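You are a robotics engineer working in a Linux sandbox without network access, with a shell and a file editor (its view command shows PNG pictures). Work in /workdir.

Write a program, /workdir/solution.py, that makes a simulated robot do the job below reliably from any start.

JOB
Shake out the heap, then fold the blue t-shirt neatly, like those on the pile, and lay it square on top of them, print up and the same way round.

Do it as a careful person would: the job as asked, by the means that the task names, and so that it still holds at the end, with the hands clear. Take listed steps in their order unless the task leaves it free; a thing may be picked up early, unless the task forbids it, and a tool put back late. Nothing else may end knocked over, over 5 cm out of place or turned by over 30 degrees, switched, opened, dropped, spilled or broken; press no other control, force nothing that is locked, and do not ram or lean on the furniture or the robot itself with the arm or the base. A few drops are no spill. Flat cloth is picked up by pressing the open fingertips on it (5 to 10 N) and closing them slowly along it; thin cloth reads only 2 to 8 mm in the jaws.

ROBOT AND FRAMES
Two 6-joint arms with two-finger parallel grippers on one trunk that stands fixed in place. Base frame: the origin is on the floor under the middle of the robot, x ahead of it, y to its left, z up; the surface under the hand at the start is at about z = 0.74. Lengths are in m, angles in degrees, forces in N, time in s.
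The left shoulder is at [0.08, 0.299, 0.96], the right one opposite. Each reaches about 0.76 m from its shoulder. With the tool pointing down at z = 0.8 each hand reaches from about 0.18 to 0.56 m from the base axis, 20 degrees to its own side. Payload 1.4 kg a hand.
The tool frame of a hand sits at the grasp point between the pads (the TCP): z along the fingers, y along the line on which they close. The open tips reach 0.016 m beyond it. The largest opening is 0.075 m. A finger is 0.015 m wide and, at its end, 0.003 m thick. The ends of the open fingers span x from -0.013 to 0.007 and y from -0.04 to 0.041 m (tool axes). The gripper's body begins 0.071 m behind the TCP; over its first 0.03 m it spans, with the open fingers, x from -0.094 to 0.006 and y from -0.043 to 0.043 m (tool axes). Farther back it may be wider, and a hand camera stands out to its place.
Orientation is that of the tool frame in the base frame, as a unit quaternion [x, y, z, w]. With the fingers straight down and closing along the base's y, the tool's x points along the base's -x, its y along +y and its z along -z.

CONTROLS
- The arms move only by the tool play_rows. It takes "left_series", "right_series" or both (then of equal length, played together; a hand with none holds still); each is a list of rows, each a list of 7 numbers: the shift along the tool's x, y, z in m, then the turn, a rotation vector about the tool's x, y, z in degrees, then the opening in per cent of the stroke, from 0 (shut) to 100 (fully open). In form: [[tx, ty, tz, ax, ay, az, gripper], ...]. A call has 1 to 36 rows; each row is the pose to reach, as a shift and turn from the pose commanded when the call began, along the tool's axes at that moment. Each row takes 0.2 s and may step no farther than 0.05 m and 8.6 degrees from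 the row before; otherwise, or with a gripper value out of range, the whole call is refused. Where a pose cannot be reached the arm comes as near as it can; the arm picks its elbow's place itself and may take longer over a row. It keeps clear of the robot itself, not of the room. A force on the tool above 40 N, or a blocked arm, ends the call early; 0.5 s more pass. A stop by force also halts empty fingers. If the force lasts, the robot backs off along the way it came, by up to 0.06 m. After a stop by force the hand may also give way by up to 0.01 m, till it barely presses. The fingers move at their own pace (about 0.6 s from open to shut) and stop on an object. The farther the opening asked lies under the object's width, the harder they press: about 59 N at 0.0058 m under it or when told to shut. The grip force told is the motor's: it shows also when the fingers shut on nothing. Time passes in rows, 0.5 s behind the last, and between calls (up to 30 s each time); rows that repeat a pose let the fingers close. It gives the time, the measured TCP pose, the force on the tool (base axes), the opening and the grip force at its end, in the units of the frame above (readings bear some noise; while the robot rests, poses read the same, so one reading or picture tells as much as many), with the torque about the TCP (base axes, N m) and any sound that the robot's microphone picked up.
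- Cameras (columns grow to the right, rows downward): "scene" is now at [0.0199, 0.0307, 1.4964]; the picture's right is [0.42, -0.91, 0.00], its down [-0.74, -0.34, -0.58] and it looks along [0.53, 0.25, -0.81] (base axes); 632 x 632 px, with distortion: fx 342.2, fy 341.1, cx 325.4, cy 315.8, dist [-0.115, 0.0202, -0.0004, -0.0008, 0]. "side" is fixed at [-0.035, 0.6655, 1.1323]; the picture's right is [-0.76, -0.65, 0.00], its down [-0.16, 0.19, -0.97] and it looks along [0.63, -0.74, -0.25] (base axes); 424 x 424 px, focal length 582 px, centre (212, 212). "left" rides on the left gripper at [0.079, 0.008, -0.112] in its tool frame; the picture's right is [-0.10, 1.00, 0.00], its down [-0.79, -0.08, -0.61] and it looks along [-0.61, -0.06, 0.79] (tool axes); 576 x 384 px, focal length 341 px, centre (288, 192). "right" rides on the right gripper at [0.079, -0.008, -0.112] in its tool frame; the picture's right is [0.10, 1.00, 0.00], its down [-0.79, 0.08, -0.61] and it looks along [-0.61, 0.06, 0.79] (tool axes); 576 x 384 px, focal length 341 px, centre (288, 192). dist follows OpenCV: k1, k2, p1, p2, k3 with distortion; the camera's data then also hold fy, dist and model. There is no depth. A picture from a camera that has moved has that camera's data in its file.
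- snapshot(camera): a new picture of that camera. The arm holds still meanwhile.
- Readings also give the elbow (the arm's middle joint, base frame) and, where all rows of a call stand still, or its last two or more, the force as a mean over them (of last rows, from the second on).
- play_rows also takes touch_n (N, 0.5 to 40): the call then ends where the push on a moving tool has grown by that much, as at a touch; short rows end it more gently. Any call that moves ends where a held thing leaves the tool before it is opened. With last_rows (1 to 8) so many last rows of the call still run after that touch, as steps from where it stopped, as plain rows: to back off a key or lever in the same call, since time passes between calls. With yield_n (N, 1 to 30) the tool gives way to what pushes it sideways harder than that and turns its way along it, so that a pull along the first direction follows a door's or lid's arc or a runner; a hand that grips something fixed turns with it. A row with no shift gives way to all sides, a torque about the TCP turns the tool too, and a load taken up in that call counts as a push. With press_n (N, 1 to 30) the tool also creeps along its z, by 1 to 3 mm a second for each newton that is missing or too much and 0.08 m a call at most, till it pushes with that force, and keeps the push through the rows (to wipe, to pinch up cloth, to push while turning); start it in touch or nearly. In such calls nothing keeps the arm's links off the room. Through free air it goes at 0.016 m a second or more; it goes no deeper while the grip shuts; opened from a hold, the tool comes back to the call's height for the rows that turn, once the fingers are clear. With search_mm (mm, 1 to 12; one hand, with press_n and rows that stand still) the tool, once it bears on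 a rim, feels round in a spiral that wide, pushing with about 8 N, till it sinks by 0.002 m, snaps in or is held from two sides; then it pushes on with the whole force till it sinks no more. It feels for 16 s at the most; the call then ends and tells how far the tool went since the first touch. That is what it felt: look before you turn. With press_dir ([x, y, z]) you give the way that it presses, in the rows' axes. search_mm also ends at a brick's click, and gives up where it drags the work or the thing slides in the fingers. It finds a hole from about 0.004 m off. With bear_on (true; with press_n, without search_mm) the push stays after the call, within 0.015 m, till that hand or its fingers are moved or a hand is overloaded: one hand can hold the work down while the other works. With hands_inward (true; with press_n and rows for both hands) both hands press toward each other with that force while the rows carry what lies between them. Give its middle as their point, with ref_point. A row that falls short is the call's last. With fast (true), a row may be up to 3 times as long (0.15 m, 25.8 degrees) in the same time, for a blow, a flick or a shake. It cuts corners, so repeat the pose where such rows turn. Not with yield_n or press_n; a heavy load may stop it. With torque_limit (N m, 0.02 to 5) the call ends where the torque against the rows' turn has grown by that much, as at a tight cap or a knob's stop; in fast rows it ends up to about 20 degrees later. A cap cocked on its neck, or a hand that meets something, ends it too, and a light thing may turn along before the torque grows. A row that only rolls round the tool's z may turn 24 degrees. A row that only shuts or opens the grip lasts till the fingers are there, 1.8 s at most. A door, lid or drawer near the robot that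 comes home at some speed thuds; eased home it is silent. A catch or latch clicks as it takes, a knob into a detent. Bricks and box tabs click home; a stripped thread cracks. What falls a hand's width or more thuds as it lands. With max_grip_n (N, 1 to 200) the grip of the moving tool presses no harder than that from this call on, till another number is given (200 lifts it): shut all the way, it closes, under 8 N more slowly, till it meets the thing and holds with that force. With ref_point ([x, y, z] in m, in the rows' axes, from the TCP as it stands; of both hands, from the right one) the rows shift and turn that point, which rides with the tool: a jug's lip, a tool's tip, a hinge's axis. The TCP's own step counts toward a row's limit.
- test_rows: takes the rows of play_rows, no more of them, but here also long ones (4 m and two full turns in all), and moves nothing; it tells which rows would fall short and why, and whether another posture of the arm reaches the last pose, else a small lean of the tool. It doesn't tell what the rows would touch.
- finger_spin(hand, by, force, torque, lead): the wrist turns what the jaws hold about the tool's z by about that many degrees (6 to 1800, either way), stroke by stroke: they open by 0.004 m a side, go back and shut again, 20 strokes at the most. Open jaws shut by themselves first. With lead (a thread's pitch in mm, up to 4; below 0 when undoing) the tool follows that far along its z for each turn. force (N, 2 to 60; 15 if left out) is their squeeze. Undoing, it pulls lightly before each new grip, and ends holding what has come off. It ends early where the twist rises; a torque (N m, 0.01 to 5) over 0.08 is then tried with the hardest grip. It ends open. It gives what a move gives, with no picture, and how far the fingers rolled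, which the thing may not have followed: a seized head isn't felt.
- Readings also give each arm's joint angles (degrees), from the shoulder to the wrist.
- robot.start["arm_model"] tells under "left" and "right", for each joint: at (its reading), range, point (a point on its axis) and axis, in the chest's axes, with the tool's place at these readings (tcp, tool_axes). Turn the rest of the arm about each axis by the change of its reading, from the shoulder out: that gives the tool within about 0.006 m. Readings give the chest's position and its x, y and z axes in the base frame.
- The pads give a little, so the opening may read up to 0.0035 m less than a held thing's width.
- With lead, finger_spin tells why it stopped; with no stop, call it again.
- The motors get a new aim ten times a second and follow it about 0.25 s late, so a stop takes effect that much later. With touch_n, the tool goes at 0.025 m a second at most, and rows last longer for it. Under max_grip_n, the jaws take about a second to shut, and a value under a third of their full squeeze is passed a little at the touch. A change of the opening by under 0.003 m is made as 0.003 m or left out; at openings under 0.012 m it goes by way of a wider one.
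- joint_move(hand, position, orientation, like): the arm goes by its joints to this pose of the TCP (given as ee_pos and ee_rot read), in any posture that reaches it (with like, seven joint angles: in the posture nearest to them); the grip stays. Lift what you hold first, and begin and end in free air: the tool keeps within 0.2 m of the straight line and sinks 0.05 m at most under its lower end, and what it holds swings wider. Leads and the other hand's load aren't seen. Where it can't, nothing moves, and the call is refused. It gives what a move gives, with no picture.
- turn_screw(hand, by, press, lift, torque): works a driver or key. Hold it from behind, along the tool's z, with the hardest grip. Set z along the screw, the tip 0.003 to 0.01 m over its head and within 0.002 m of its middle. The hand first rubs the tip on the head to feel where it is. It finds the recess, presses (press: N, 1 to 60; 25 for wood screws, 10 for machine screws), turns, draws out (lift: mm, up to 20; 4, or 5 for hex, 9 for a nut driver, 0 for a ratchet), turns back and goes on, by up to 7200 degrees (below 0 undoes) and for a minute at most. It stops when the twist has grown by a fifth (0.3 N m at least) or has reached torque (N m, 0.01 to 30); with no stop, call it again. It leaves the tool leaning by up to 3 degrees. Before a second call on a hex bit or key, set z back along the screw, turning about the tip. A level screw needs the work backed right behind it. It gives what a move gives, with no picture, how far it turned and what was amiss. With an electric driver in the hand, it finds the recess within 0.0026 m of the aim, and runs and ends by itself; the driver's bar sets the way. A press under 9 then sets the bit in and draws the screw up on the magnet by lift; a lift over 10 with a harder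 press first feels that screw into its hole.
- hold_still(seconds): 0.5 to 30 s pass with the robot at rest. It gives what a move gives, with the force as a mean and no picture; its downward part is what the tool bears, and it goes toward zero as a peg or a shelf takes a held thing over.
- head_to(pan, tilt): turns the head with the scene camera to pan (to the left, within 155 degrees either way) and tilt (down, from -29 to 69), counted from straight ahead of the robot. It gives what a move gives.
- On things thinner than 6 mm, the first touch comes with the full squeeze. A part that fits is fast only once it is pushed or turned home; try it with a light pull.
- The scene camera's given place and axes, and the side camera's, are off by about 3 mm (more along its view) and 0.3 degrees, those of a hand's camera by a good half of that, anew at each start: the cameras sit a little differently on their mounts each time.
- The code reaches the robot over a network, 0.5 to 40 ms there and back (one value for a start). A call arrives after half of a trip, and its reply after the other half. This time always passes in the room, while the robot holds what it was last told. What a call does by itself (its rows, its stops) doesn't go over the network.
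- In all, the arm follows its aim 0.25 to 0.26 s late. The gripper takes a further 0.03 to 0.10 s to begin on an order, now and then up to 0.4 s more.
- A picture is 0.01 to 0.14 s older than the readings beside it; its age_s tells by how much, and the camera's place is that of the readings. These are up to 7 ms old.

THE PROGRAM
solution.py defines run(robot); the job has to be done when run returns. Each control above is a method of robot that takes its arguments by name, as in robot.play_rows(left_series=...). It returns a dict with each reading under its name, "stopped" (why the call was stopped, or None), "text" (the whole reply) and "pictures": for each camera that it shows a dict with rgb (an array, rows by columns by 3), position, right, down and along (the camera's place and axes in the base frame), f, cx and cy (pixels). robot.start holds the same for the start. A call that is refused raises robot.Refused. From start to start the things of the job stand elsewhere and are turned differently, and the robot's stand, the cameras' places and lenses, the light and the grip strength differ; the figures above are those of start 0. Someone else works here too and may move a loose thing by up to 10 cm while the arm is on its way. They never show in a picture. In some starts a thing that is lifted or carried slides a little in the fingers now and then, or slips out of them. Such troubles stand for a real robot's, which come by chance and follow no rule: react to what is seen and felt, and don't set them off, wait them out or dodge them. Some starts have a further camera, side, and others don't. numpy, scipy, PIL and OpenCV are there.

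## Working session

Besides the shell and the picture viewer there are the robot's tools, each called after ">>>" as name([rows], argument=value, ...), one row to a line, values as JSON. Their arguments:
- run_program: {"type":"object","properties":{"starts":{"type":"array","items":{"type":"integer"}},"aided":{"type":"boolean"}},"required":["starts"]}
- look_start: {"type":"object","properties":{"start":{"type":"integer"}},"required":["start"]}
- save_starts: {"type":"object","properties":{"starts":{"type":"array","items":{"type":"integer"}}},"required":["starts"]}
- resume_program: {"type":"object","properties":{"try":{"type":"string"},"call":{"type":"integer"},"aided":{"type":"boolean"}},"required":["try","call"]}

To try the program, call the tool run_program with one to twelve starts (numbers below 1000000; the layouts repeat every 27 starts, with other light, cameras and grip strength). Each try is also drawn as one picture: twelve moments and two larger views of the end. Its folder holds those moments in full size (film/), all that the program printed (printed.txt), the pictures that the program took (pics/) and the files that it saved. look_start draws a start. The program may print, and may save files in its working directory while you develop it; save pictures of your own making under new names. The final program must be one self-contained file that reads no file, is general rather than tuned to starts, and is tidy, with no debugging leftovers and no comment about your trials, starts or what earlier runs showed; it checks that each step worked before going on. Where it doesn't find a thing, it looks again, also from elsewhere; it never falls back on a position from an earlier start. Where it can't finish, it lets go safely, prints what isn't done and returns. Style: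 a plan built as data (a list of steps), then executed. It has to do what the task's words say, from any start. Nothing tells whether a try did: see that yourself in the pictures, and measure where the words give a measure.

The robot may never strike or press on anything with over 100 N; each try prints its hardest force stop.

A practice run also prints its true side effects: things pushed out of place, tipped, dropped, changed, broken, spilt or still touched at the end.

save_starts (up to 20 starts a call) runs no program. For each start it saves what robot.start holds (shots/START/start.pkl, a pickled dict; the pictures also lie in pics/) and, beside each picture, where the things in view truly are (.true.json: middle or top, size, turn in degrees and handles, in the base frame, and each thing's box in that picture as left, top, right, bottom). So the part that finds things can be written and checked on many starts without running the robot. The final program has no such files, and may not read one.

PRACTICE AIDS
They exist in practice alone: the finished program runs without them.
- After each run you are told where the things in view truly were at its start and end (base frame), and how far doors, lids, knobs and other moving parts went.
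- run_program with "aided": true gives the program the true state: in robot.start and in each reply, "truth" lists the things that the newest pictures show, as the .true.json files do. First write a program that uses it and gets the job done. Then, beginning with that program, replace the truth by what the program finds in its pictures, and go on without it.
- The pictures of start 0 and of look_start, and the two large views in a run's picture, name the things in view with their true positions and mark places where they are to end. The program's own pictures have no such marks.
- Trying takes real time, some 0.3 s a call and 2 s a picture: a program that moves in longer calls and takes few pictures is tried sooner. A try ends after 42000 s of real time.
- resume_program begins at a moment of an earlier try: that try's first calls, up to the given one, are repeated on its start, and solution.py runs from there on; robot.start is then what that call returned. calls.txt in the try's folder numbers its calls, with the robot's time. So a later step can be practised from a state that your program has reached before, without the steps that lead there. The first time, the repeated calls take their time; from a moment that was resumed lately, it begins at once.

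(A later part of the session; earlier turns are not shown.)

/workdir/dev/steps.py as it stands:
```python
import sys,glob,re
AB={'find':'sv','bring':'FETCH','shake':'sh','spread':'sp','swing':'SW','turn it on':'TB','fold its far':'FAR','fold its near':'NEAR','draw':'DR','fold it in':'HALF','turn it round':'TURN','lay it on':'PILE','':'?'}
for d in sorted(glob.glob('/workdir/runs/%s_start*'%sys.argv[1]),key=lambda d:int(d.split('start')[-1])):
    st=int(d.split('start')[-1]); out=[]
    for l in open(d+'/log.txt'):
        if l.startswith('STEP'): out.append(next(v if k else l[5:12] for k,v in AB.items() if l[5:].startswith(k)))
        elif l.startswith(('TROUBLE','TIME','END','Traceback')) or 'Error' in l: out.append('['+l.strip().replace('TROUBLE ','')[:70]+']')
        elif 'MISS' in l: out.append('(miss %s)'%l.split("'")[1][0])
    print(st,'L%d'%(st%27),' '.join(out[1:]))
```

```bash
cd /workdir && sed -n 381,800p dev/p3_job.py
```

```text
        """Where a part of the shirt's outline has got to, seen past the arms that hold it."""
        shirt = self.table.shirt(self.picture("drawn"), TABLE + 0.007, behind_arms=True)
        if shirt is None:
            raise Trouble("the shirt is not in sight")
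        return template.follow(shirt, guess)[1]

    # ------------------------------------------------------------ checks: each returns what the next step needs, or nothing

    def sees_things(self):
        return self.table and (self.shirt or self.sun_due is not None)

    def lies_beside_pile(self):
        return self.shirt and self.sun_due is None and self.grips({"left": self.spot("left", SHOULDER["left"][:2])})

    def is_shaken(self):
        return self.shaken and self.lies_beside_pile()

    def shows_hem(self):
        if self.layings >= 5:
            return None
        return self.hem_grips(0.008 if self.layings else 0.0047 if self.cuff_grips() else 0.0065)

    def lies_flat(self):
        if self.shirt.sun is None and 0 < self.layings < 6 and self.shirt.area > 0.12:
            return NEAR_PART.fit(self.shirt, self.flat.angle)[1]
        return self.lies_on_back()

    def lies_on_back(self):
        shirt = self.shirt
        if not self.layings or shirt.sun_area < 0.005 or shirt.area < 0.11:
            return None
        misfit, body = NEAR_PART.fit(shirt, self.flat.angle)
        collar = shirt.collar(body)
        log("  flat misfit %.4f area %.3f sun %.4f" % (misfit, shirt.area, shirt.sun_area), body.origin, body.angle, body.own(shirt.sun))  # DEV
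        if collar is None or misfit > 0.007 or distance(body.own(shirt.sun), SUN) > 0.03 or distance(collar, shirt.sun) < 0.135:
            return None
        shoulder = Placing(shirt.sun, heading(shirt.sun - collar)).at((0.028 - SUN[0], -0.005 - CREASE))
        log("  shoulder depth %.3f" % shirt.depth(shoulder))  # DEV
        return (shoulder, body.at((LENGTH, -0.02 - CREASE))) if shirt.depth(shoulder) > -0.012 else None

    def has_one_side_in(self):
        shirt = self.shirt
        if shirt.sun is not None or not 0.12 < shirt.area < 0.155:
            return None
        misfit, body = ONE_SIDE.fit(shirt, self.face_down.angle)
        collar = shirt.collar(body)
        log("  one side misfit %.4f area %.3f" % (misfit, shirt.area), body.origin, body.angle, collar is not None and body.own(collar))  # DEV
        return body if misfit < 0.0056 and collar is not None and abs(body.own(collar)[1] + 0.004) < 0.02 else None

    def is_strip(self):
        shirt = self.shirt
        middle, angle, size = shirt.box(self.strip.angle)
        strip = Placing(middle, angle).moved(-size[0] / 2, 0)
        collar = shirt.collar(strip)
        log("  strip", strip.origin, angle, size, "fill %.2f" % (shirt.area / size.prod()), collar is not None and strip.own(collar))  # DEV
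        neat = np.all(np.abs(size - (LENGTH, STRIP_WIDTH)) < (0.025, 0.02)) and shirt.area > 0.88 * size.prod()
        return (strip, size[0]) if neat and shirt.sun is None and (collar is None or abs(strip.own(collar)[1]) < 0.028) else None

    def strip_is_near(self):
        found = self.is_strip()
        return found if found and distance(self.shoulders(found[0])["right"], SHOULDER["right"][:2]) < SHOULDER_REACH + 0.025 + 0.02 * self.draws else None

    def is_packet(self):
        shirt = self.shirt
        if shirt.sun_area < 0.0045:
            return None
        middle, angle, size = shirt.box(heading(shirt.points.mean(axis=0) - shirt.sun))
        packet = Placing(middle, angle)
        sticking_out = (np.abs(packet.own(shirt.outline)) - size / 2).max()
        log("  packet", middle, angle, size, "fill %.2f out %.3f" % (shirt.area / size.prod(), sticking_out), packet.own(shirt.sun))  # DEV
        neat = np.all(np.abs(size - FOLDED) < 0.024) and shirt.area > 0.86 * size.prod() and sticking_out < 0.018
        return (packet, size) if neat and abs(packet.own(shirt.sun)[1]) < 0.022 else None

    def packet_points_away(self):
        found = self.is_packet()
        return found if found and abs(found[0].angle - PACKET_HEADING) < 20 else None

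    def lies_on_pile(self):
        stack = self.sun_due is not None and not self.shirt and self.table.stack(self.view)
        if not stack or not 0.0045 < stack.sun_area < 0.008:
            return False
        added = stack.outline[self.bare_pile.depth(stack.outline) < -0.006] if self.bare_pile else stack.outline
        overhang = (np.abs(to_local(*self.table.pile, added)) - FOLDED / 2).max(initial=0)
        log("  stack overhang %.3f sun %.4f" % (overhang, stack.sun_area), to_local(self.sun_due, self.table.pile[1], stack.sun))  # DEV
        return True  # DEV
        return overhang < 0.027 and np.abs(to_local(self.sun_due, self.table.pile[1], stack.sun)).max() < 0.022

    # ------------------------------------------------------------ steps

    def survey(self, _):
        """Turns the head till it sees table, pile and shirt."""
        self.park()
        for pan, tilt in ((3, 55), (15, 50), (-15, 52), (0, 45), (0, 65)):
            self.robot.head_to(pan=pan, tilt=tilt)
            view = self.picture("survey")
            try:
                self.lay_out(Table(view))
            except Trouble:
                continue
            if self.table.shirt(view, TABLE):
                return
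        raise Trouble("the pile and the shirt are not both in sight")

    def fetch(self, _):
        """Lifts the shirt with the right hand, off the pile if it lies there, and puts it down in front of the robot."""
        if self.shirt:
            self.pinch({"right": self.spot("right", self.shirt.points.mean(axis=0))})
        else:
            self.shirt, pile = self.table.stack(self.view), Placing(*self.table.pile)
            middle = pile.at(pile.own(self.shirt.points.mean(axis=0)).clip(-0.04, 0.04))
            self.pinch({"right": within_reach("right", middle, 0.62)}, level=PILE_TOP + 0.002)
        self.carry([{"right": self.arms.shifted("right", up=0.2)}]
                   + [{"right": facing("right", self.spreading.at((along, 0.12)), z, tilt)} for along, z, tilt in ((0.1, 1.3, 80), (0.3, 1.25, 80), (0.3, 0.79, 10))], speed=0.3)
        self.check_hold(["right"])
        self.release(["right"])
        self.sun_due, self.shaken = None, False

    def shake_out(self, _):
        """Lifts the heap by its near edge, shakes it and lays it down in a line."""
        shirt = self.shirt
        self.pinch({"left": self.spot("left", shirt.tip_toward(heading(SHOULDER["left"][:2] / 2 - shirt.points.mean(axis=0))))})
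        self.lay_line()
        self.shaken = True

    def spread(self, _):
        """Lays the shirt out by its cuffs, or else by two ends that lie far apart."""
        ends = self.cuff_grips()
        if not ends:
            self.pinch({"left": self.loose_end()})
            self.lay_line()
            LOG["tag"] = "line"  # DEV
            self.look()
            if not self.shirt:
                raise Trouble("the shirt is not in sight")
            ends = {hand: self.spot(hand, self.shirt.tip_toward(self.spreading.angle + turn)) for hand, turn in zip(HANDS, (0, 180))}
        if distance(*ends.values()) > 0.3:
            self.lay_across(ends)

    def turn_on_back(self, body):
        self.layings += 1
        self.turn_over(*body.at([(0.065, -0.185), (LENGTH, -0.15)]), self.flat.moved(0, 0.2), TURN_OVER)

    def fold_far_side(self, crease):
        """Lifts the shirt along a crease, so that the side beyond it falls behind, and lays it on its face."""
        self.turn_over(*crease, self.face_down.moved(0, CREASE), TURN_FOLDED)

    def fold_near_side(self, body):
        """Takes the near cuff and hem corner, draws the shirt closer by them and turns that side over onto the back."""
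        def stage(frame, own, height, bank):
            return along_crease({hand: frame.at(own[k]) - errors[hand][:2] for k, hand in enumerate(HANDS)}, frame.angle, height, bank)

        arms, shirt = self.arms, self.shirt
        points = {"left": self.spot("left", shirt.tip_toward(body.angle - 100)),
                  "right": self.spot("right", shirt.tip_near(body.at((LENGTH + 0.01, -HALF_WIDTH - 0.01))))}
        own = np.array([body.own(points[hand]) for hand in HANDS])
        log("  own", own.ravel())  # DEV
        own[1, 0] = max(own[1, 0], LENGTH - 0.018)
        errors = self.pinch_exactly(points, {"left": (body.angle, 5), "right": (body.angle + 180, 5)})
        goal = self.strip.moved(self.strip.own(body.origin)[0] / 2, max(0, 0.225 - self.strip.at(own[0])[0]))
        self.carry([{hand: at_height(arms.pose[hand], TABLE + 0.014) for hand in HANDS}, stage(goal, own, 0.018, -10),
                    stage(goal, own, (0.1, 0.018), -10), stage(goal, own + [[0, 0.02], [0, 0]], (0.09, 0.018), -10)], speed=0.15)
        far_edge = [body.own(shirt.inside_edges(body, along, 0.002)["left"])[1] for along in (0.1, 0.41)]
        body = self.follow(shirt.template(body, (-1, -0.04)), goal.moved(0, -0.015))
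        first = np.array([body.own((arms.position(hand) + errors[hand])[:2]) for hand in HANDS])
        flat = np.array([[first[0, 0], own[0, 1]], first[1]])
        last = flat * [1, -1] + np.outer(np.subtract(far_edge, STRIP_WIDTH), [0, 2]) + [[0.012, -0.006], [0.0, -0.012]]
        log("  drawn", body.origin, body.angle, first.ravel(), last.ravel())  # DEV
        self.carry([stage(body, (first + last) / 2 + cos * (first - last) / 2, 0.016 + np.array([1 if cos > 0 else sin, sin]) * (0.006 + 0.3 * (last - flat)[:, 1]), 12 * cos - 22)
                    for cos, sin in map(unit, range(30, 181, 30))], speed=0.15)
        self.catch_up()
        self.check_hold(HANDS)
        self.picture("draped")  # DEV
        self.brush_off(body.angle + 90, [(0.015, 0.012), (0.04, 0.02), (0.05, 0.06)])
        self.hem_toward, self.layings, self.draws, self.scoops = None, 0, 0, 0

    def draw_closer(self, found):
        """Swings the strip's upper end toward the robot, so that the right hand reaches its near shoulder."""
        def swung(point, turn):
            return to_base(pivot, turn, point - pivot)

        strip, length = found
        self.draws += 1
        pivot, point, shoulder = strip.at((length - 0.08, 0)), self.shirt.inside_edges(strip, 0.075, 0.01)["right"], self.shoulders(strip)["right"]
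        turn = next((turn for turn in range(3, 20) if swung(point, turn)[0] < 0.26
                     or distance(swung(shoulder, turn), SHOULDER["right"][:2]) < SHOULDER_REACH), 20)
        self.pinch_exactly({"left": point}, {"left": (strip.angle + 90, 5)})
        first = self.arms.pose["left"]
        last = first + [*(swung(point, turn + 2) - point), 0, turn, 0, 0]
        self.carry([{"left": at_height(pose, TABLE + 0.012)} for pose in (first, last, last)], speed=0.1)
        self.release(["left"], press=0.015)

    def fold_in_half(self, found):
        """Takes the shoulders, draws the strip taut by them and lays them on the corners of the hem."""
        arms, shirt, (strip, length) = self.arms, self.shirt, found
        angle, shoulders, draw = strip.angle, self.shoulders(strip), 0.05 * unit(strip.angle + 180)
        log("  shoulders", shoulders)  # DEV
        leans = {"left": (angle + 65, 25), "right": (angle + 100, 15)}
        last_errors = self.sight(self.grips(shirt.inside_edges(strip, length - 0.115, 0.03), leans))
        errors = self.pinch_exactly(shoulders, {"left": (angle + 65, 3), "right": (angle + 122, 20)})
        first = {hand: arms.pose[hand] + [*draw, 0, 0, 0, 0] for hand in HANDS}
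        self.carry([{hand: at_height(poses[hand], TABLE + 0.022 - errors[hand][2]) for hand in HANDS} for poses in (arms.pose, first)], speed=0.15)
        drawn = self.follow(shirt.template(strip, (0.185, -1)), strip.moved(-0.05, 0))
        hem = drawn.moved(length - 0.002, strip.own(sum(shirt.inside_edges(strip, length - 0.05, 0).values()) / 2)[1])
        held = {hand: (arms.position(hand) + errors[hand])[:2] for hand in HANDS}
        log("  hem", hem.origin, hem.angle, [hem.own(held[hand]) for hand in HANDS], [strip.own(shoulders[hand]) for hand in HANDS])  # DEV
        middle = (hem.own(sum(held.values()) / 2) + strip.own(sum(shoulders.values()) / 2))[1] / 2 - 0.003
        span = max(distance(*held.values()), distance(*shoulders.values())) + 0.008
        landing = {hand: hem.at((0.004 * SIDE[hand] - 0.02 - strip.own(shoulders[hand])[0], middle + SIDE[hand] * span / 2)) for hand in HANDS}
        last = {hand: np.array([*landing[hand] - last_errors[hand][:2], 0, *leans[hand], bank]) for hand, bank in zip(HANDS, (0, 30))}
        self.carry([{hand: at_height(first[hand] + share * (last[hand] - first[hand]), TABLE + height - last_errors[hand][2]) for hand in HANDS}
                    for share, height in ((0.1, 0.1), (0.3, 0.16), (0.5, 0.17), (0.7, 0.135), (0.9, 0.07), (1, 0.022))], speed=0.2)
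        self.catch_up()
        self.check_hold(HANDS)
        self.picture("draped")  # DEV
        self.brush_off(hem.angle, [(0.015, 0.008), (0.055, 0.014), (0.06, 0.06)])
        self.picture("draped")  # DEV
        self.comb(hem.moved(0.015, 0), 0.11, last_errors["left"])

    def turn_packet(self, found):
        """Draws the folded shirt round by a corner of its fold till the collar points away."""
        arms, (packet, size) = self.arms, found
        self.scoop({"left": packet.at((-size[0] / 2, size[1] / 2 - 0.04))}, {"left": packet.angle + 15}, 0.028)
        self.check_hold(["left"])
        start, pivot, turn = arms.pose["left"][:2], packet.at((-0.02, -0.115)), PACKET_HEADING - packet.angle
        self.carry([{"left": lying("left", to_base(pivot, share * turn, start - pivot), TABLE + 0.02, packet.angle + 15 + share * turn, SCOOP_BANK - 42 * share)}
                    for share in np.linspace(0, 1, 5)], speed=0.15)
        self.picture("draped")  # DEV
        self.slip_out({"left": PACKET_HEADING + 180})

    def lay_on_pile(self, found):
        """Lifts the folded shirt by its sides, next to the collar, and draws it onto the pile."""
        def inward(frame):
            return {hand: frame.angle - 50 * SIDE[hand] for hand in HANDS}

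        def stage(frame, z, laid, bank=SCOOP_BANK, lifted=1.0):
            """Poses that have the fold at a frame's origin and at height z, with a share of the shirt laid down."""
            poses = {}
            for hand, (length, out) in held.items():
                point = frame.at((length * laid - 0.02 * (1 - laid), out))
                error = self.expected_error(hand, point)
                point, height = within_reach(hand, point - error[:2]), z + 0.018 + (length - 0.01) * (1 - laid**1.4) - error[2]
                poses[hand] = lying(hand, point, height, inward(frame)[hand], bank)
                if far and hand == "right":  # stretched out, this hand holds its edge upright
                    poses[hand] = blend(poses[hand], facing(hand, point + 0.02 * laid * unit(frame.angle + 135), height + 0.06 * laid, 80 - 18 * laid) + [0, 0, 0, 12, 0, 15], lifted)
            return poses

        arms, (packet, size) = self.arms, found
        start, goal = packet.moved(-size[0] / 2, 0), Placing(*self.table.pile).moved(0.004 - size[0] / 2, 0)
        corner = goal.at((size[0] - 0.06, -0.09))
        far = distance(corner, SHOULDER["right"][:2]) > 0.68
        goal.origin += (within_reach("right", corner) - corner).clip(-0.01, 0.01)
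        tips = self.scoop(self.shirt.inside_edges(start, size[0] - 0.079 - 0.01 * self.scoops, 0), inward(start), 0.054 + 0.006 * self.scoops)
        self.picture("scooped")  # DEV
        if min(map(arms.width, HANDS)) < ALL_LAYERS - 0.0008 * self.scoops:
            self.scoops = min(self.scoops + 1, 3)
            self.slip_out({hand: start.angle + 90 * SIDE[hand] for hand in HANDS})
            raise Trouble("the fingers do not catch all layers")
        held = {hand: start.own(tips[hand]) for hand in HANDS}
        log("  held", held)  # DEV
        self.carry([stage(start, TABLE, laid, lifted=1 - laid) for laid in (1, 0.7, 0.4)] + [stage(start.moved(0.09, 0), PILE_TOP + 0.03, 0)], speed=0.2)
        self.picture("hanging")  # DEV
        self.side_look("hanging")  # DEV
        start = start.moved(0.09, 0)
        self.bare_pile, self.sun_due = self.table.stack(self.view), to_base(*self.table.pile, packet.own(self.shirt.sun))
        self.carry([stage(start.toward(goal, share), PILE_TOP + 0.03, 0) for share in (0.33, 0.67, 0.9, 1, 1)], speed=0.2)
        self.check_hold(HANDS)
        self.picture("hanging")  # DEV
        self.carry([stage(goal, PILE_TOP + 0.012 * laid, laid, SCOOP_BANK + 12 * laid) for laid in np.linspace(0, 1, 7)], speed=0.18)
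        self.catch_up(down=0.016)
        self.side_look("placed held")  # DEV
        self.picture("placed held")  # DEV
        for hand in HANDS: self.picture("placed held", hand)  # DEV
        self.slip_out({hand: goal.angle + 90 * SIDE[hand] for hand in HANDS}, up=0.027)
        self.side_look("placed held")  # DEV

    def side_look(self, tag):  # DEV
        try: log_look(self.robot.snapshot(camera="side"), tag)  # DEV
        except self.robot.Refused: pass  # DEV

    def let_go(self):
        """Lowers whatever is held onto the table, opens the hands and takes them clear."""
        arms = self.arms
        for _ in range(4):
            try:
                empty = [hand for hand in HANDS if arms.opening[hand] < 10 and not arms.holds(hand)]
                if empty:
                    arms.play({hand: [(None, 50)] for hand in empty})
                holding = [hand for hand in HANDS if arms.holds(hand)]
                if self.spreading and any(arms.pose[hand][2] > 0.82 for hand in holding):
                    self.carry([{hand: facing(hand, self.spreading.at((0.4 if hand == "left" else 0.12, 0.1)), 0.78) for hand in holding}], speed=0.3)
                if holding:
                    self.release(holding)
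                    self.hem_toward = None
                return self.park()
            except (Trouble, self.robot.Refused):
                continue


# Each step: its name, its action, the check that shows it done, and how often it may be tried.
PLAN = [
    ("find the pile and the shirt", Job.survey, Job.sees_things, 3),
    ("bring the shirt in front of the robot", Job.fetch, Job.lies_beside_pile, 6),
    ("shake out the heap", Job.shake_out, Job.is_shaken, 8),
    ("spread the shirt", Job.spread, Job.shows_hem, 40),
    ("swing it out flat", Job.lay_by_hem, Job.lies_flat, 20),
    ("turn it on its back", Job.turn_on_back, Job.lies_on_back, 14),
    ("fold its far side in", Job.fold_far_side, Job.has_one_side_in, 12),
    ("fold its near side in", Job.fold_near_side, Job.is_strip, 10),
    ("draw it closer", Job.draw_closer, Job.strip_is_near, 12),
    ("fold it in half", Job.fold_in_half, Job.is_packet, 10),
    ("turn it round", Job.turn_packet, Job.packet_points_away, 10),
    ("lay it on the pile", Job.lay_on_pile, Job.lies_on_pile, 8),
]
ON_TABLE = range(1, len(PLAN) - 1)


def next_step(job, tried):
    """The step that follows the last one whose result is in view, and what that one's check has found."""
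    def check(step):
        return (step not in ON_TABLE or job.shirt and job.sun_due is None) and PLAN[step][2](job)

    step, found = next(((step + 1, found) for step in range(tried, -1, -1) if (found := check(step))), (0, None))
    if step == tried + 1 and step in ON_TABLE and (ahead := check(step)):
        return step + 1, ahead
    return step, found


def run(robot):
    robot = Counting(robot)  # DEV
    job, step, found, tries = Job(robot), 0, None, [0] * len(PLAN)
    while step < len(PLAN):
        name, action, _, most_tries = PLAN[step]
        if tries[step] == most_tries:
            print(f"Not done: {', '.join(name for name, *_ in PLAN[step:])}.")
            return
        tries[step] += 1
        log("STEP", name, "t", job.arms.reading["time"])  # DEV
        try:
            action(job, found)
        except (Trouble, robot.Refused) as trouble:
            print(f"Could not {name}: {trouble}.")
            log("TROUBLE", trouble)  # DEV
        job.let_go()
        LOG["tag"] = TAGS[step]  # DEV
        if job.table:
            job.look()
        if step == 0 and robot.start["time"] > 0: step = resume(job)  # DEV
        step, found = next_step(job, step)
```

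```bash
cd /workdir && sed -n 801,840p dev/p3_job.py; cat dev/d_log.py; cat dev/d_resume.py; cat dev/d_tail.py; cat dev/lab.py; cat dev/judge.py; ls dev; ls runs | tail -20
```

```text
import time, pickle, json, traceback
np.set_printoptions(precision=3, suppress=True, linewidth=200, legacy="1.25")
LOG = {"t0": time.time(), "n": 0, "moves": [], "looks": [], "time": 0, "limit": 240, "step": ""}
def log(*a):
    if a[0] == "STEP": LOG["step"] = a[1]; LOG["fresh"] = 1
    with open("log.txt", "a") as f: print(*a, file=f)
class TimeUp(Exception): pass
class Counting:
    def __init__(s, r): s._r = r; s.start = r.start; s.Refused = r.Refused
    def __getattr__(s, name):
        def f(**kw):
            early = LOG["step"].startswith(("shake", "spread", "bring"))
            if LOG["time"] > LOG["limit"] + (0 if early else 60 if LOG["step"].startswith(("swing", "turn it on")) else 250) and LOG.pop("fresh", 0): raise TimeUp()
            LOG["fresh"] = 0
            o = getattr(s._r, name)(**kw); LOG["n"] += 1; LOG["last"] = o; LOG["time"] = o.get("time", LOG["time"])
            if name == "joint_move": log("  #%d joint_move" % LOG["n"], o["time"])
            return o
        return f
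def log_move(arms, paths, chunk):
    r = arms.reading
    s = f"  #{LOG['n']} t={r['time']} real={time.time()-LOG['t0']:.0f} rows={len(chunk)}" + (f" STOP={r['stopped']}" if r['stopped'] else "")
    gap = min(arm_gaps(row.get('left', arms.pose['left'])[None, :6], row.get('right', arms.pose['right'])[None, :6])[0, 0] for row in chunk)
    if gap < 0.06: s += f" gap={gap:.3f}"
    for h in paths:
        s += f"\n      {h[0]} {arms.pose[h][:3]} y{arms.pose[h][3]:.0f} t{arms.pose[h][4]:.0f} b{arms.pose[h][5]:.0f} err={((arms.position(h)-arms.pose[h][:3])*1000).round().astype(int)} F={np.round(r[h+'_wrist_force']).astype(int)} w={arms.width(h)*1000:.1f}"
    extra = [l for l in r['text'].split('\n') if not l.startswith(('left_', 'right_', 'time', 'chest', 'head', 'left joints allow', 'right joints allow'))]
    if extra: s += f"\n      TEXT {extra}"
    log(s)
    LOG["moves"].append(dict(n=LOG['n'], rows=chunk, r={k: v for k, v in r.items() if k not in ('pictures', 'arm_model')}))
    pickle.dump(LOG["moves"], open("moves.pkl", "wb"))
TAGS = ["heap", "heap", "laid", "laid", "flat", "flat", "one side", "strip", "strip", "packet", "packet", "final"]
def log_look(reply, tag=""):
    tag = tag or LOG["tag"]
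    t = [t for t in reply.get("truth", []) if t["name"] == "blue t-shirt"]
    log(f"  #{LOG['n']} LOOK {tag}", *([{k: v for k, v in t[0].items() if k not in ("name", "corners")}] if t else []))
    LOG["looks"].append(dict(n=LOG['n'], tag=tag, truth=reply.get("truth"), r={k: v for k, v in reply.items() if k not in ('pictures', 'text', 'arm_model', 'truth')}))
    pickle.dump(LOG["looks"], open("looks.pkl", "wb"))




def resume(job):
    LOG["limit"] = job.arms.reading["time"]; LOG["resumed"] = 1
    job.hem_toward, job.shaken, job.layings = job.flat.angle, True, 1
    for hand in HANDS: job.errors_seen[hand] += [np.array(e) for e in SEEN[hand]]
    return len(PLAN) - 2


_run = run
def run(robot):
    try: _run(robot)
    except TimeUp: log("TIME UP")
    except Exception: log(traceback.format_exc()); print("CRASH")
    log("END", LOG["time"])
import sys,time; sys.path.insert(0,'/workdir/dev')
from tops import looks,sheet,rundirs,glob,pickle,os,re
import geo
def load(p):
    cam=geo.load(p); return {a:(np.array(b) if isinstance(b,list) else b) for a,b in cam.items()}
exec(''.join(open('/workdir/dev/'+f).read() for f in ('p0_head.py','p1_arm.py','p2_see.py')))
def log(*a): LAST[:]=a
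LAST=[]
np.set_printoptions(precision=3,suppress=True,linewidth=200)
class Canvas:
    def __init__(s,cam,xr=(0.14,0.86),yr=(-0.22,0.62),res=0.0026,z=0.744,text=''):
        s.im=geo.top(cam,xr=xr,yr=yr,res=res,grid=False,z=z); s.xr,s.yr,s.res=xr,yr,res; s.row=14
        if text: s.text(text)
    def px(s,q): q=np.asarray(q); return np.stack([(s.yr[1]-q[...,1])/s.res,(s.xr[1]-q[...,0])/s.res],-1).round().astype(np.int32)
    def line(s,Q,c,closed=False): cv2.polylines(s.im,[s.px(Q)],closed,c,1,cv2.LINE_AA)
    def dot(s,q,c,r=3): cv2.circle(s.im,tuple(map(int,s.px(np.asarray(q)[:2]))),r,c,-1)
    def text(s,t,c=(255,255,0)): cv2.putText(s.im,t,(3,s.row),0,0.45,c,1,cv2.LINE_AA); s.row+=15
    def truth(s,l):
        t=[t for t in (l['truth'] or []) if t['name']=='blue t-shirt']
        if t:
            for q,c in zip(t[0]['own_corners']+[t[0]['neck']],[(255,0,0),(255,128,0),(0,255,255),(255,255,255),(255,0,255)]): s.dot(q,c)
"""judge.py RUN: true corners of the shirt in the true pile's frame (mm), and packet sizes"""
import sys,pickle,numpy as np,math
sys.path.insert(0,'/workdir/dev')
from tops import rundirs
np.set_printoptions(linewidth=200)
for pat in sys.argv[1:]:
  for d in rundirs(pat):
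    L=pickle.load(open(d+'/looks.pkl','rb')); pile=None; out=[]
    for l in L:
        T=l['truth'] or []
        p=[t for t in T if t['name'].startswith('folded') and t['centre'][2]>0.775]
        if p: pile=p[0]
        s=[t for t in T if t['name']=='blue t-shirt']
        if not s or 'corners' not in s[0] or l['tag'] not in('packet','final','placed held','smoothed'): continue
        s=s[0]; c=np.array(s['corners'])[:,:2]; sides=np.linalg.norm(c-np.roll(c,1,0),axis=1)
        if l['tag']=='packet': line=f"packet sides {(sides*1000).round().astype(int)} high {1000*(s['top_z']-0.74):.0f}"
        else:
            a=math.radians((pile['yaw']+90+90)%180-90); R=np.array([[math.cos(a),-math.sin(a)],[math.sin(a),math.cos(a)]])
            own=lambda q:((np.array(q)[...,:2]-pile['centre'][:2])@R*1000).round().astype(int)
            line=f"{l['tag']} corners {sorted(own(c).tolist(),key=lambda q:(q[0]>0,q[1]))} neck {own(s['neck'])} hem {own(s['own_corners'][:2]).tolist()} high {1000*(s['top_z']-0.793):.0f} mean {1000*(s['centre'][2]-0.793):.0f}"
        if not out or out[-1]!=line: out.append(line)
    if out: print(d.split('/')[-1]); print('\n'.join('   '+o for o in out))
all.py
brief.sh
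build.sh
buildx.sh
chain.py
col.py
d_exp1.py
d_exp2.py
d_log.py
d_resume.py
d_tail.py
e1.py
e2.py
e3.py
e4.py
e5.py
ed.py
fin.py
geo.py
grid.py
hands.py
ik.py
judge.py
keep.sh
kin.py
lab.py
lib0.py
mock.py
mock2.py
mont.py
p0_head.py
p1_026_old.py
p1_027_old.py
p1_028_old.py
p1_034_old.py
p1_arm.py
p1_five_old.py
p1_old.py
p2_027_old.py
p2_028_old.py
p2_old.py
p2_see.py
p3_017_old.py
p3_018_old.py
p3_020_old.py
p3_022_old.py
p3_026_old.py
p3_027_old.py
p3_028_old.py
p3_034_old.py
p3_flap_old.py
p3_job.py
p3_shoulder_old.py
p3_side_old.py
piles.pkl
pinches.py
scoops.py
seen.py
seen_now.py
seq.py
short.sh
sights.py
steps.py
tops.py
touch.py
vis0.py
x_swing.py
028_start151
028_start158
029_start142
030_start142
031_start142
032_start142
033_start143
034_start143
035_start164
035_start168
035_start174
035_start175
035_start176
035_start177
035_start179
035_start180
035_start181
035_start182
035_start185
035_start187
```

```bash
cd /workdir && cp dev/p1_arm.py dev/p1_035_old.py && cp dev/p2_see.py dev/p2_035_old.py && cp dev/p3_job.py dev/p3_035_old.py; python3 dev/steps.py 035; python3 dev/judge.py 035; cat dev/all.py; S=300 C=6 python3 dev/all.py 035 "packet,scooped,hanging,placed held,final" 168 180 181 185
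```

```text
164 L2 sh sp sp sp sp SW FAR NEAR DR HALF TURN PILE [stopped in row 6 (right hand): the force on the tool passed its limit ] PILE [the fingers do not catch all layers] PILE [the fingers do not catch all layers] PILE [END 340.1]
168 L6 sh sp SW FAR NEAR DR HALF TURN PILE [END 197.1]
174 L12 sh sp sp sp SW FAR NEAR DR HALF sp sp sp [TIME UP] [END 261.6]
175 L13 sh sp sp SW SW (miss l) FAR NEAR DR HALF TURN PILE [stopped in row 6 (right hand): the force on the tool passed its limit ] PILE [the fingers do not catch all layers] PILE [stopped in row 6 (right hand): the force on the tool passed its limit ] PILE [END 281.5]
176 L14 sh sp sp SW FAR TB SW SW SW sp sp SW SW SW SW [TIME UP] [END 314.9]
177 L15 sh sp sp SW FAR NEAR DR HALF sp sp sp sp [TIME UP] [END 259.9]
179 L17 sh sp sp sp sp SW TB FAR NEAR DR HALF TURN PILE [stopped in row 4 (right hand): the force on the tool passed its limit ] PILE [stopped in row 4 (right hand): the force on the tool passed its limit ] PILE [stopped in row 6 (right hand): the force on the tool passed its limit ] PILE [END 321.0]
180 L18 sh sp sp SW FAR NEAR DR HALF TURN PILE [END 232.9]
181 L19 sh sp sp SW TB FAR NEAR DR HALF TURN PILE FETCH [TIME UP] [END 249.1]
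182 L20 sh sp sp sp SW TB [stopped in row 6 (left hand): the force on the tool passed its limit a] TB [stopped in row 7 (left hand): the force on the tool passed its limit a] TB FAR NEAR sp sp [TIME UP] [END 266.5]
185 L23 sh sp sp SW FAR NEAR DR HALF TURN PILE [END 220.1]
187 L25 sh sp sp SW FAR NEAR DR HALF sp sp sp sp [TIME UP] [END 244.7]
035_start164
   packet sides [224 214 217 209] high 41
   packet sides [227 216 219 207] high 40
   final corners [[-253, 278], [-27, 305], [-265, 485], [-48, 520]] neck [-37 402] hem [[-38, 464], [-40, 360]] high -13 mean -41
   final corners [[-253, 277], [-31, 311], [-270, 486], [-61, 527]] neck [-43 406] hem [[-47, 472], [-48, 367]] high -19 mean -41
   final corners [[-258, 275], [-38, 323], [-286, 482], [-76, 535]] neck [-56 417] hem [[-64, 483], [-62, 378]] high -19 mean -41
   placed held corners [[-110, -90], [-116, 116], [81, -93], [68, 131]] neck [89 16] hem [[77, 85], [66, -22]] high 48 mean 18
   placed held corners [[-110, -90], [-116, 116], [81, -93], [67, 131]] neck [89 16] hem [[77, 85], [66, -22]] high 48 mean 18
   placed held corners [[-110, -90], [-116, 116], [81, -93], [82, 117]] neck [89 16] hem [[77, 85], [66, -22]] high 47 mean 18
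   placed held corners [[-108, -94], [-116, 117], [79, -92], [71, 126]] neck [92 11] hem [[82, 79], [66, -22]] high 46 mean 18
   final corners [[-108, -94], [-116, 117], [79, -92], [71, 126]] neck [92 11] hem [[82, 79], [66, -22]] high 46 mean 18
035_start168
   packet sides [217 206 219 200] high 43
   packet sides [219 210 216 198] high 42
   placed held corners [[-117, -95], [-113, 117], [98, -83], [84, 123]] neck [96 22] hem [[74, 71], [77, -36]] high 41 mean 15
   placed held corners [[-117, -95], [-113, 117], [99, -82], [84, 123]] neck [96 22] hem [[74, 71], [78, -36]] high 40 mean 15
   placed held corners [[-117, -95], [-113, 117], [99, -82], [84, 123]] neck [96 22] hem [[74, 71], [78, -36]] high 41 mean 16
   placed held corners [[-119, -95], [-113, 117], [96, -85], [90, 118]] neck [99 16] hem [[73, 70], [79, -38]] high 37 mean 16
   final corners [[-119, -95], [-113, 117], [96, -85], [90, 118]] neck [99 16] hem [[73, 70], [79, -38]] high 37 mean 16
035_start174
   packet sides [211 215 226 209] high 44
035_start175
   packet sides [208 228 203 226] high 36
   packet sides [229 209 233 201] high 36
   final corners [[-88, 450], [12, 244], [202, 331], [93, 537]] neck [103 295] hem [[138, 296], [54, 271]] high -17 mean -41
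   final corners [[-3, 245], [-102, 451], [189, 331], [82, 539]] neck [ 86 297] hem [[131, 298], [41, 274]] high -18 mean -41
   placed held corners [[-96, -97], [-98, 111], [81, -71], [98, 109]] neck [77 15] hem [[105, 51], [79, -37]] high 123 mean 29
   placed held corners [[-98, -99], [-97, 112], [131, -85], [101, 101]] neck [99 12] hem [[105, 36], [114, -36]] high 49 mean 16
   final corners [[-98, -99], [-97, 112], [131, -84], [101, 101]] neck [99 12] hem [[105, 36], [114, -36]] high 49 mean 16
035_start177
   packet sides [209 225 227 219] high 36
035_start179
   packet sides [213 204 223 216] high 39
   packet sides [215 207 225 212] high 38
   final corners [[-111, 352], [-16, 542], [81, 257], [183, 437]] neck [125 338] hem [[151, 383], [100, 314]] high -15 mean -41
   placed held corners [[-113, -103], [-99, 110], [100, -108], [94, 107]] neck [ 98 -13] hem [[98, 50], [97, -50]] high 40 mean 16
   placed held corners [[-113, -103], [-99, 110], [100, -108], [94, 107]] neck [ 98 -13] hem [[98, 50], [97, -50]] high 39 mean 15
   placed held corners [[-113, -103], [-100, 110], [101, -110], [95, 107]] neck [101 -16] hem [[99, 47], [97, -49]] high 42 mean 15
   final corners [[-113, -103], [-100, 110], [101, -110], [95, 107]] neck [101 -16] hem [[99, 47], [97, -49]] high 42 mean 15
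035_start180
   packet sides [214 206 221 213] high 40
   packet sides [215 207 224 211] high 39
   placed held corners [[-93, -121], [-115, 93], [100, -91], [100, 111]] neck [111   8] hem [[107, 56], [91, -23]] high 38 mean 16
   placed held corners [[-93, -121], [-116, 94], [105, -85], [102, 110]] neck [111   7] hem [[109, 55], [90, -22]] high 44 mean 16
   final corners [[-93, -121], [-116, 94], [105, -84], [102, 110]] neck [111   7] hem [[109, 55], [90, -22]] high 45 mean 16
035_start181
   packet sides [224 205 224 214] high 36
   packet sides [226 210 228 207] high 36
   placed held corners [[-98, -117], [-93, 100], [98, -113], [88, 95]] neck [ 94 -20] hem [[77, 44], [97, -64]] high 53 mean 21
   placed held corners [[-98, -117], [-93, 100], [98, -113], [88, 94]] neck [ 94 -20] hem [[77, 44], [97, -64]] high 53 mean 21
   placed held corners [[-98, -117], [-93, 100], [98, -113], [88, 94]] neck [ 95 -20] hem [[77, 44], [97, -64]] high 53 mean 21
   placed held corners [[-98, -117], [-92, 100], [96, -120], [97, 78]] neck [ 93 -31] hem [[78, 43], [97, -61]] high 58 mean 19
   final corners [[-98, -117], [-92, 100], [96, -120], [97, 78]] neck [ 93 -31] hem [[78, 43], [97, -61]] high 58 mean 19
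035_start185
   packet sides [204 221 214 210] high 34
   packet sides [211 215 220 210] high 31
   placed held corners [[-117, -102], [-96, 113], [71, -75], [87, 98]] neck [88 12] hem [[84, 48], [58, -58]] high 122 mean 30
   placed held corners [[-117, -102], [-96, 113], [70, -76], [87, 98]] neck [88 12] hem [[84, 48], [58, -58]] high 122 mean 30
   placed held corners [[-117, -102], [-96, 113], [69, -76], [87, 98]] neck [87 11] hem [[85, 47], [57, -59]] high 121 mean 30
   placed held corners [[-118, -102], [-96, 113], [69, -76], [87, 98]] neck [88 10] hem [[85, 47], [57, -59]] high 120 mean 30
   placed held corners [[-118, -103], [-96, 112], [97, -119], [95, 82]] neck [97 -6] hem [[82, 23], [68, -66]] high 55 mean 17
   final corners [[-118, -103], [-96, 112], [97, -119], [95, 82]] neck [97 -6] hem [[82, 23], [68, -66]] high 55 mean 17
035_start187
   packet sides [215 217 216 198] high 42
"""all.py RUN starts: the last stages, one row per try"""
exec(open('/workdir/dev/fin.py').read().split("if __name__")[0])
tags=sys.argv[2].split(','); S=int(os.environ.get('S',300)); ims=[]
for run in sys.argv[3:]:
    d='/workdir/runs/'+(run if '_' in run else sys.argv[1]+'_start'+run); P=pile_truth(d)
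    for l,p in looks(d):
        tag=l['tag']; name=p.split('_')[-1][:-4]
        if (tag if name=='scene' else tag+':'+('side' if name=='side' else 'hand')) not in tags: continue
        cam=load(p); t=[t for t in (l['truth'] or []) if t['name']=='blue t-shirt']
        if name in HANDS: im=cv2.resize(cam['rgb'][:,96:480],(S,S),interpolation=cv2.INTER_AREA)
        elif name=='side' or tag in('hanging','draping'): im=crop(cam,t[0]['centre'] if t else [*(P[0]+0.12*unit(P[1])),0.95] if tag=='hanging' else [*P[0],0.8],0.3 if tag=='draping' else 0.2,S)[0]
        else:
            c,half,z=(P[0],0.17,0.812) if tag in('final','placed held') else (t[0]['centre'] if t else [0.44,0.1],0.27 if tag!='flat' else 0.31,0.748)
            cv=Canvas(cam,(c[0]-half,c[0]+half),(c[1]-half,c[1]+half),2*half/S,z); 
            if tag in('final','placed held'): cv.line(to_base(*P,np.array([[1,1],[1,-1],[-1,-1],[-1,1]])*FOLDED/2),(0,190,0),True)
            cv.truth(l); im=cv2.resize(cv.im,(S,S))
        im=np.clip(im*1.35,0,255).astype(np.uint8); cv2.putText(im,f"{run} #{l['n']} {tag}",(3,14),0,0.45,(255,255,0),1,cv2.LINE_AA); ims.append(im)
sheet(ims,min(len(ims),int(os.environ.get('C',6))))
```

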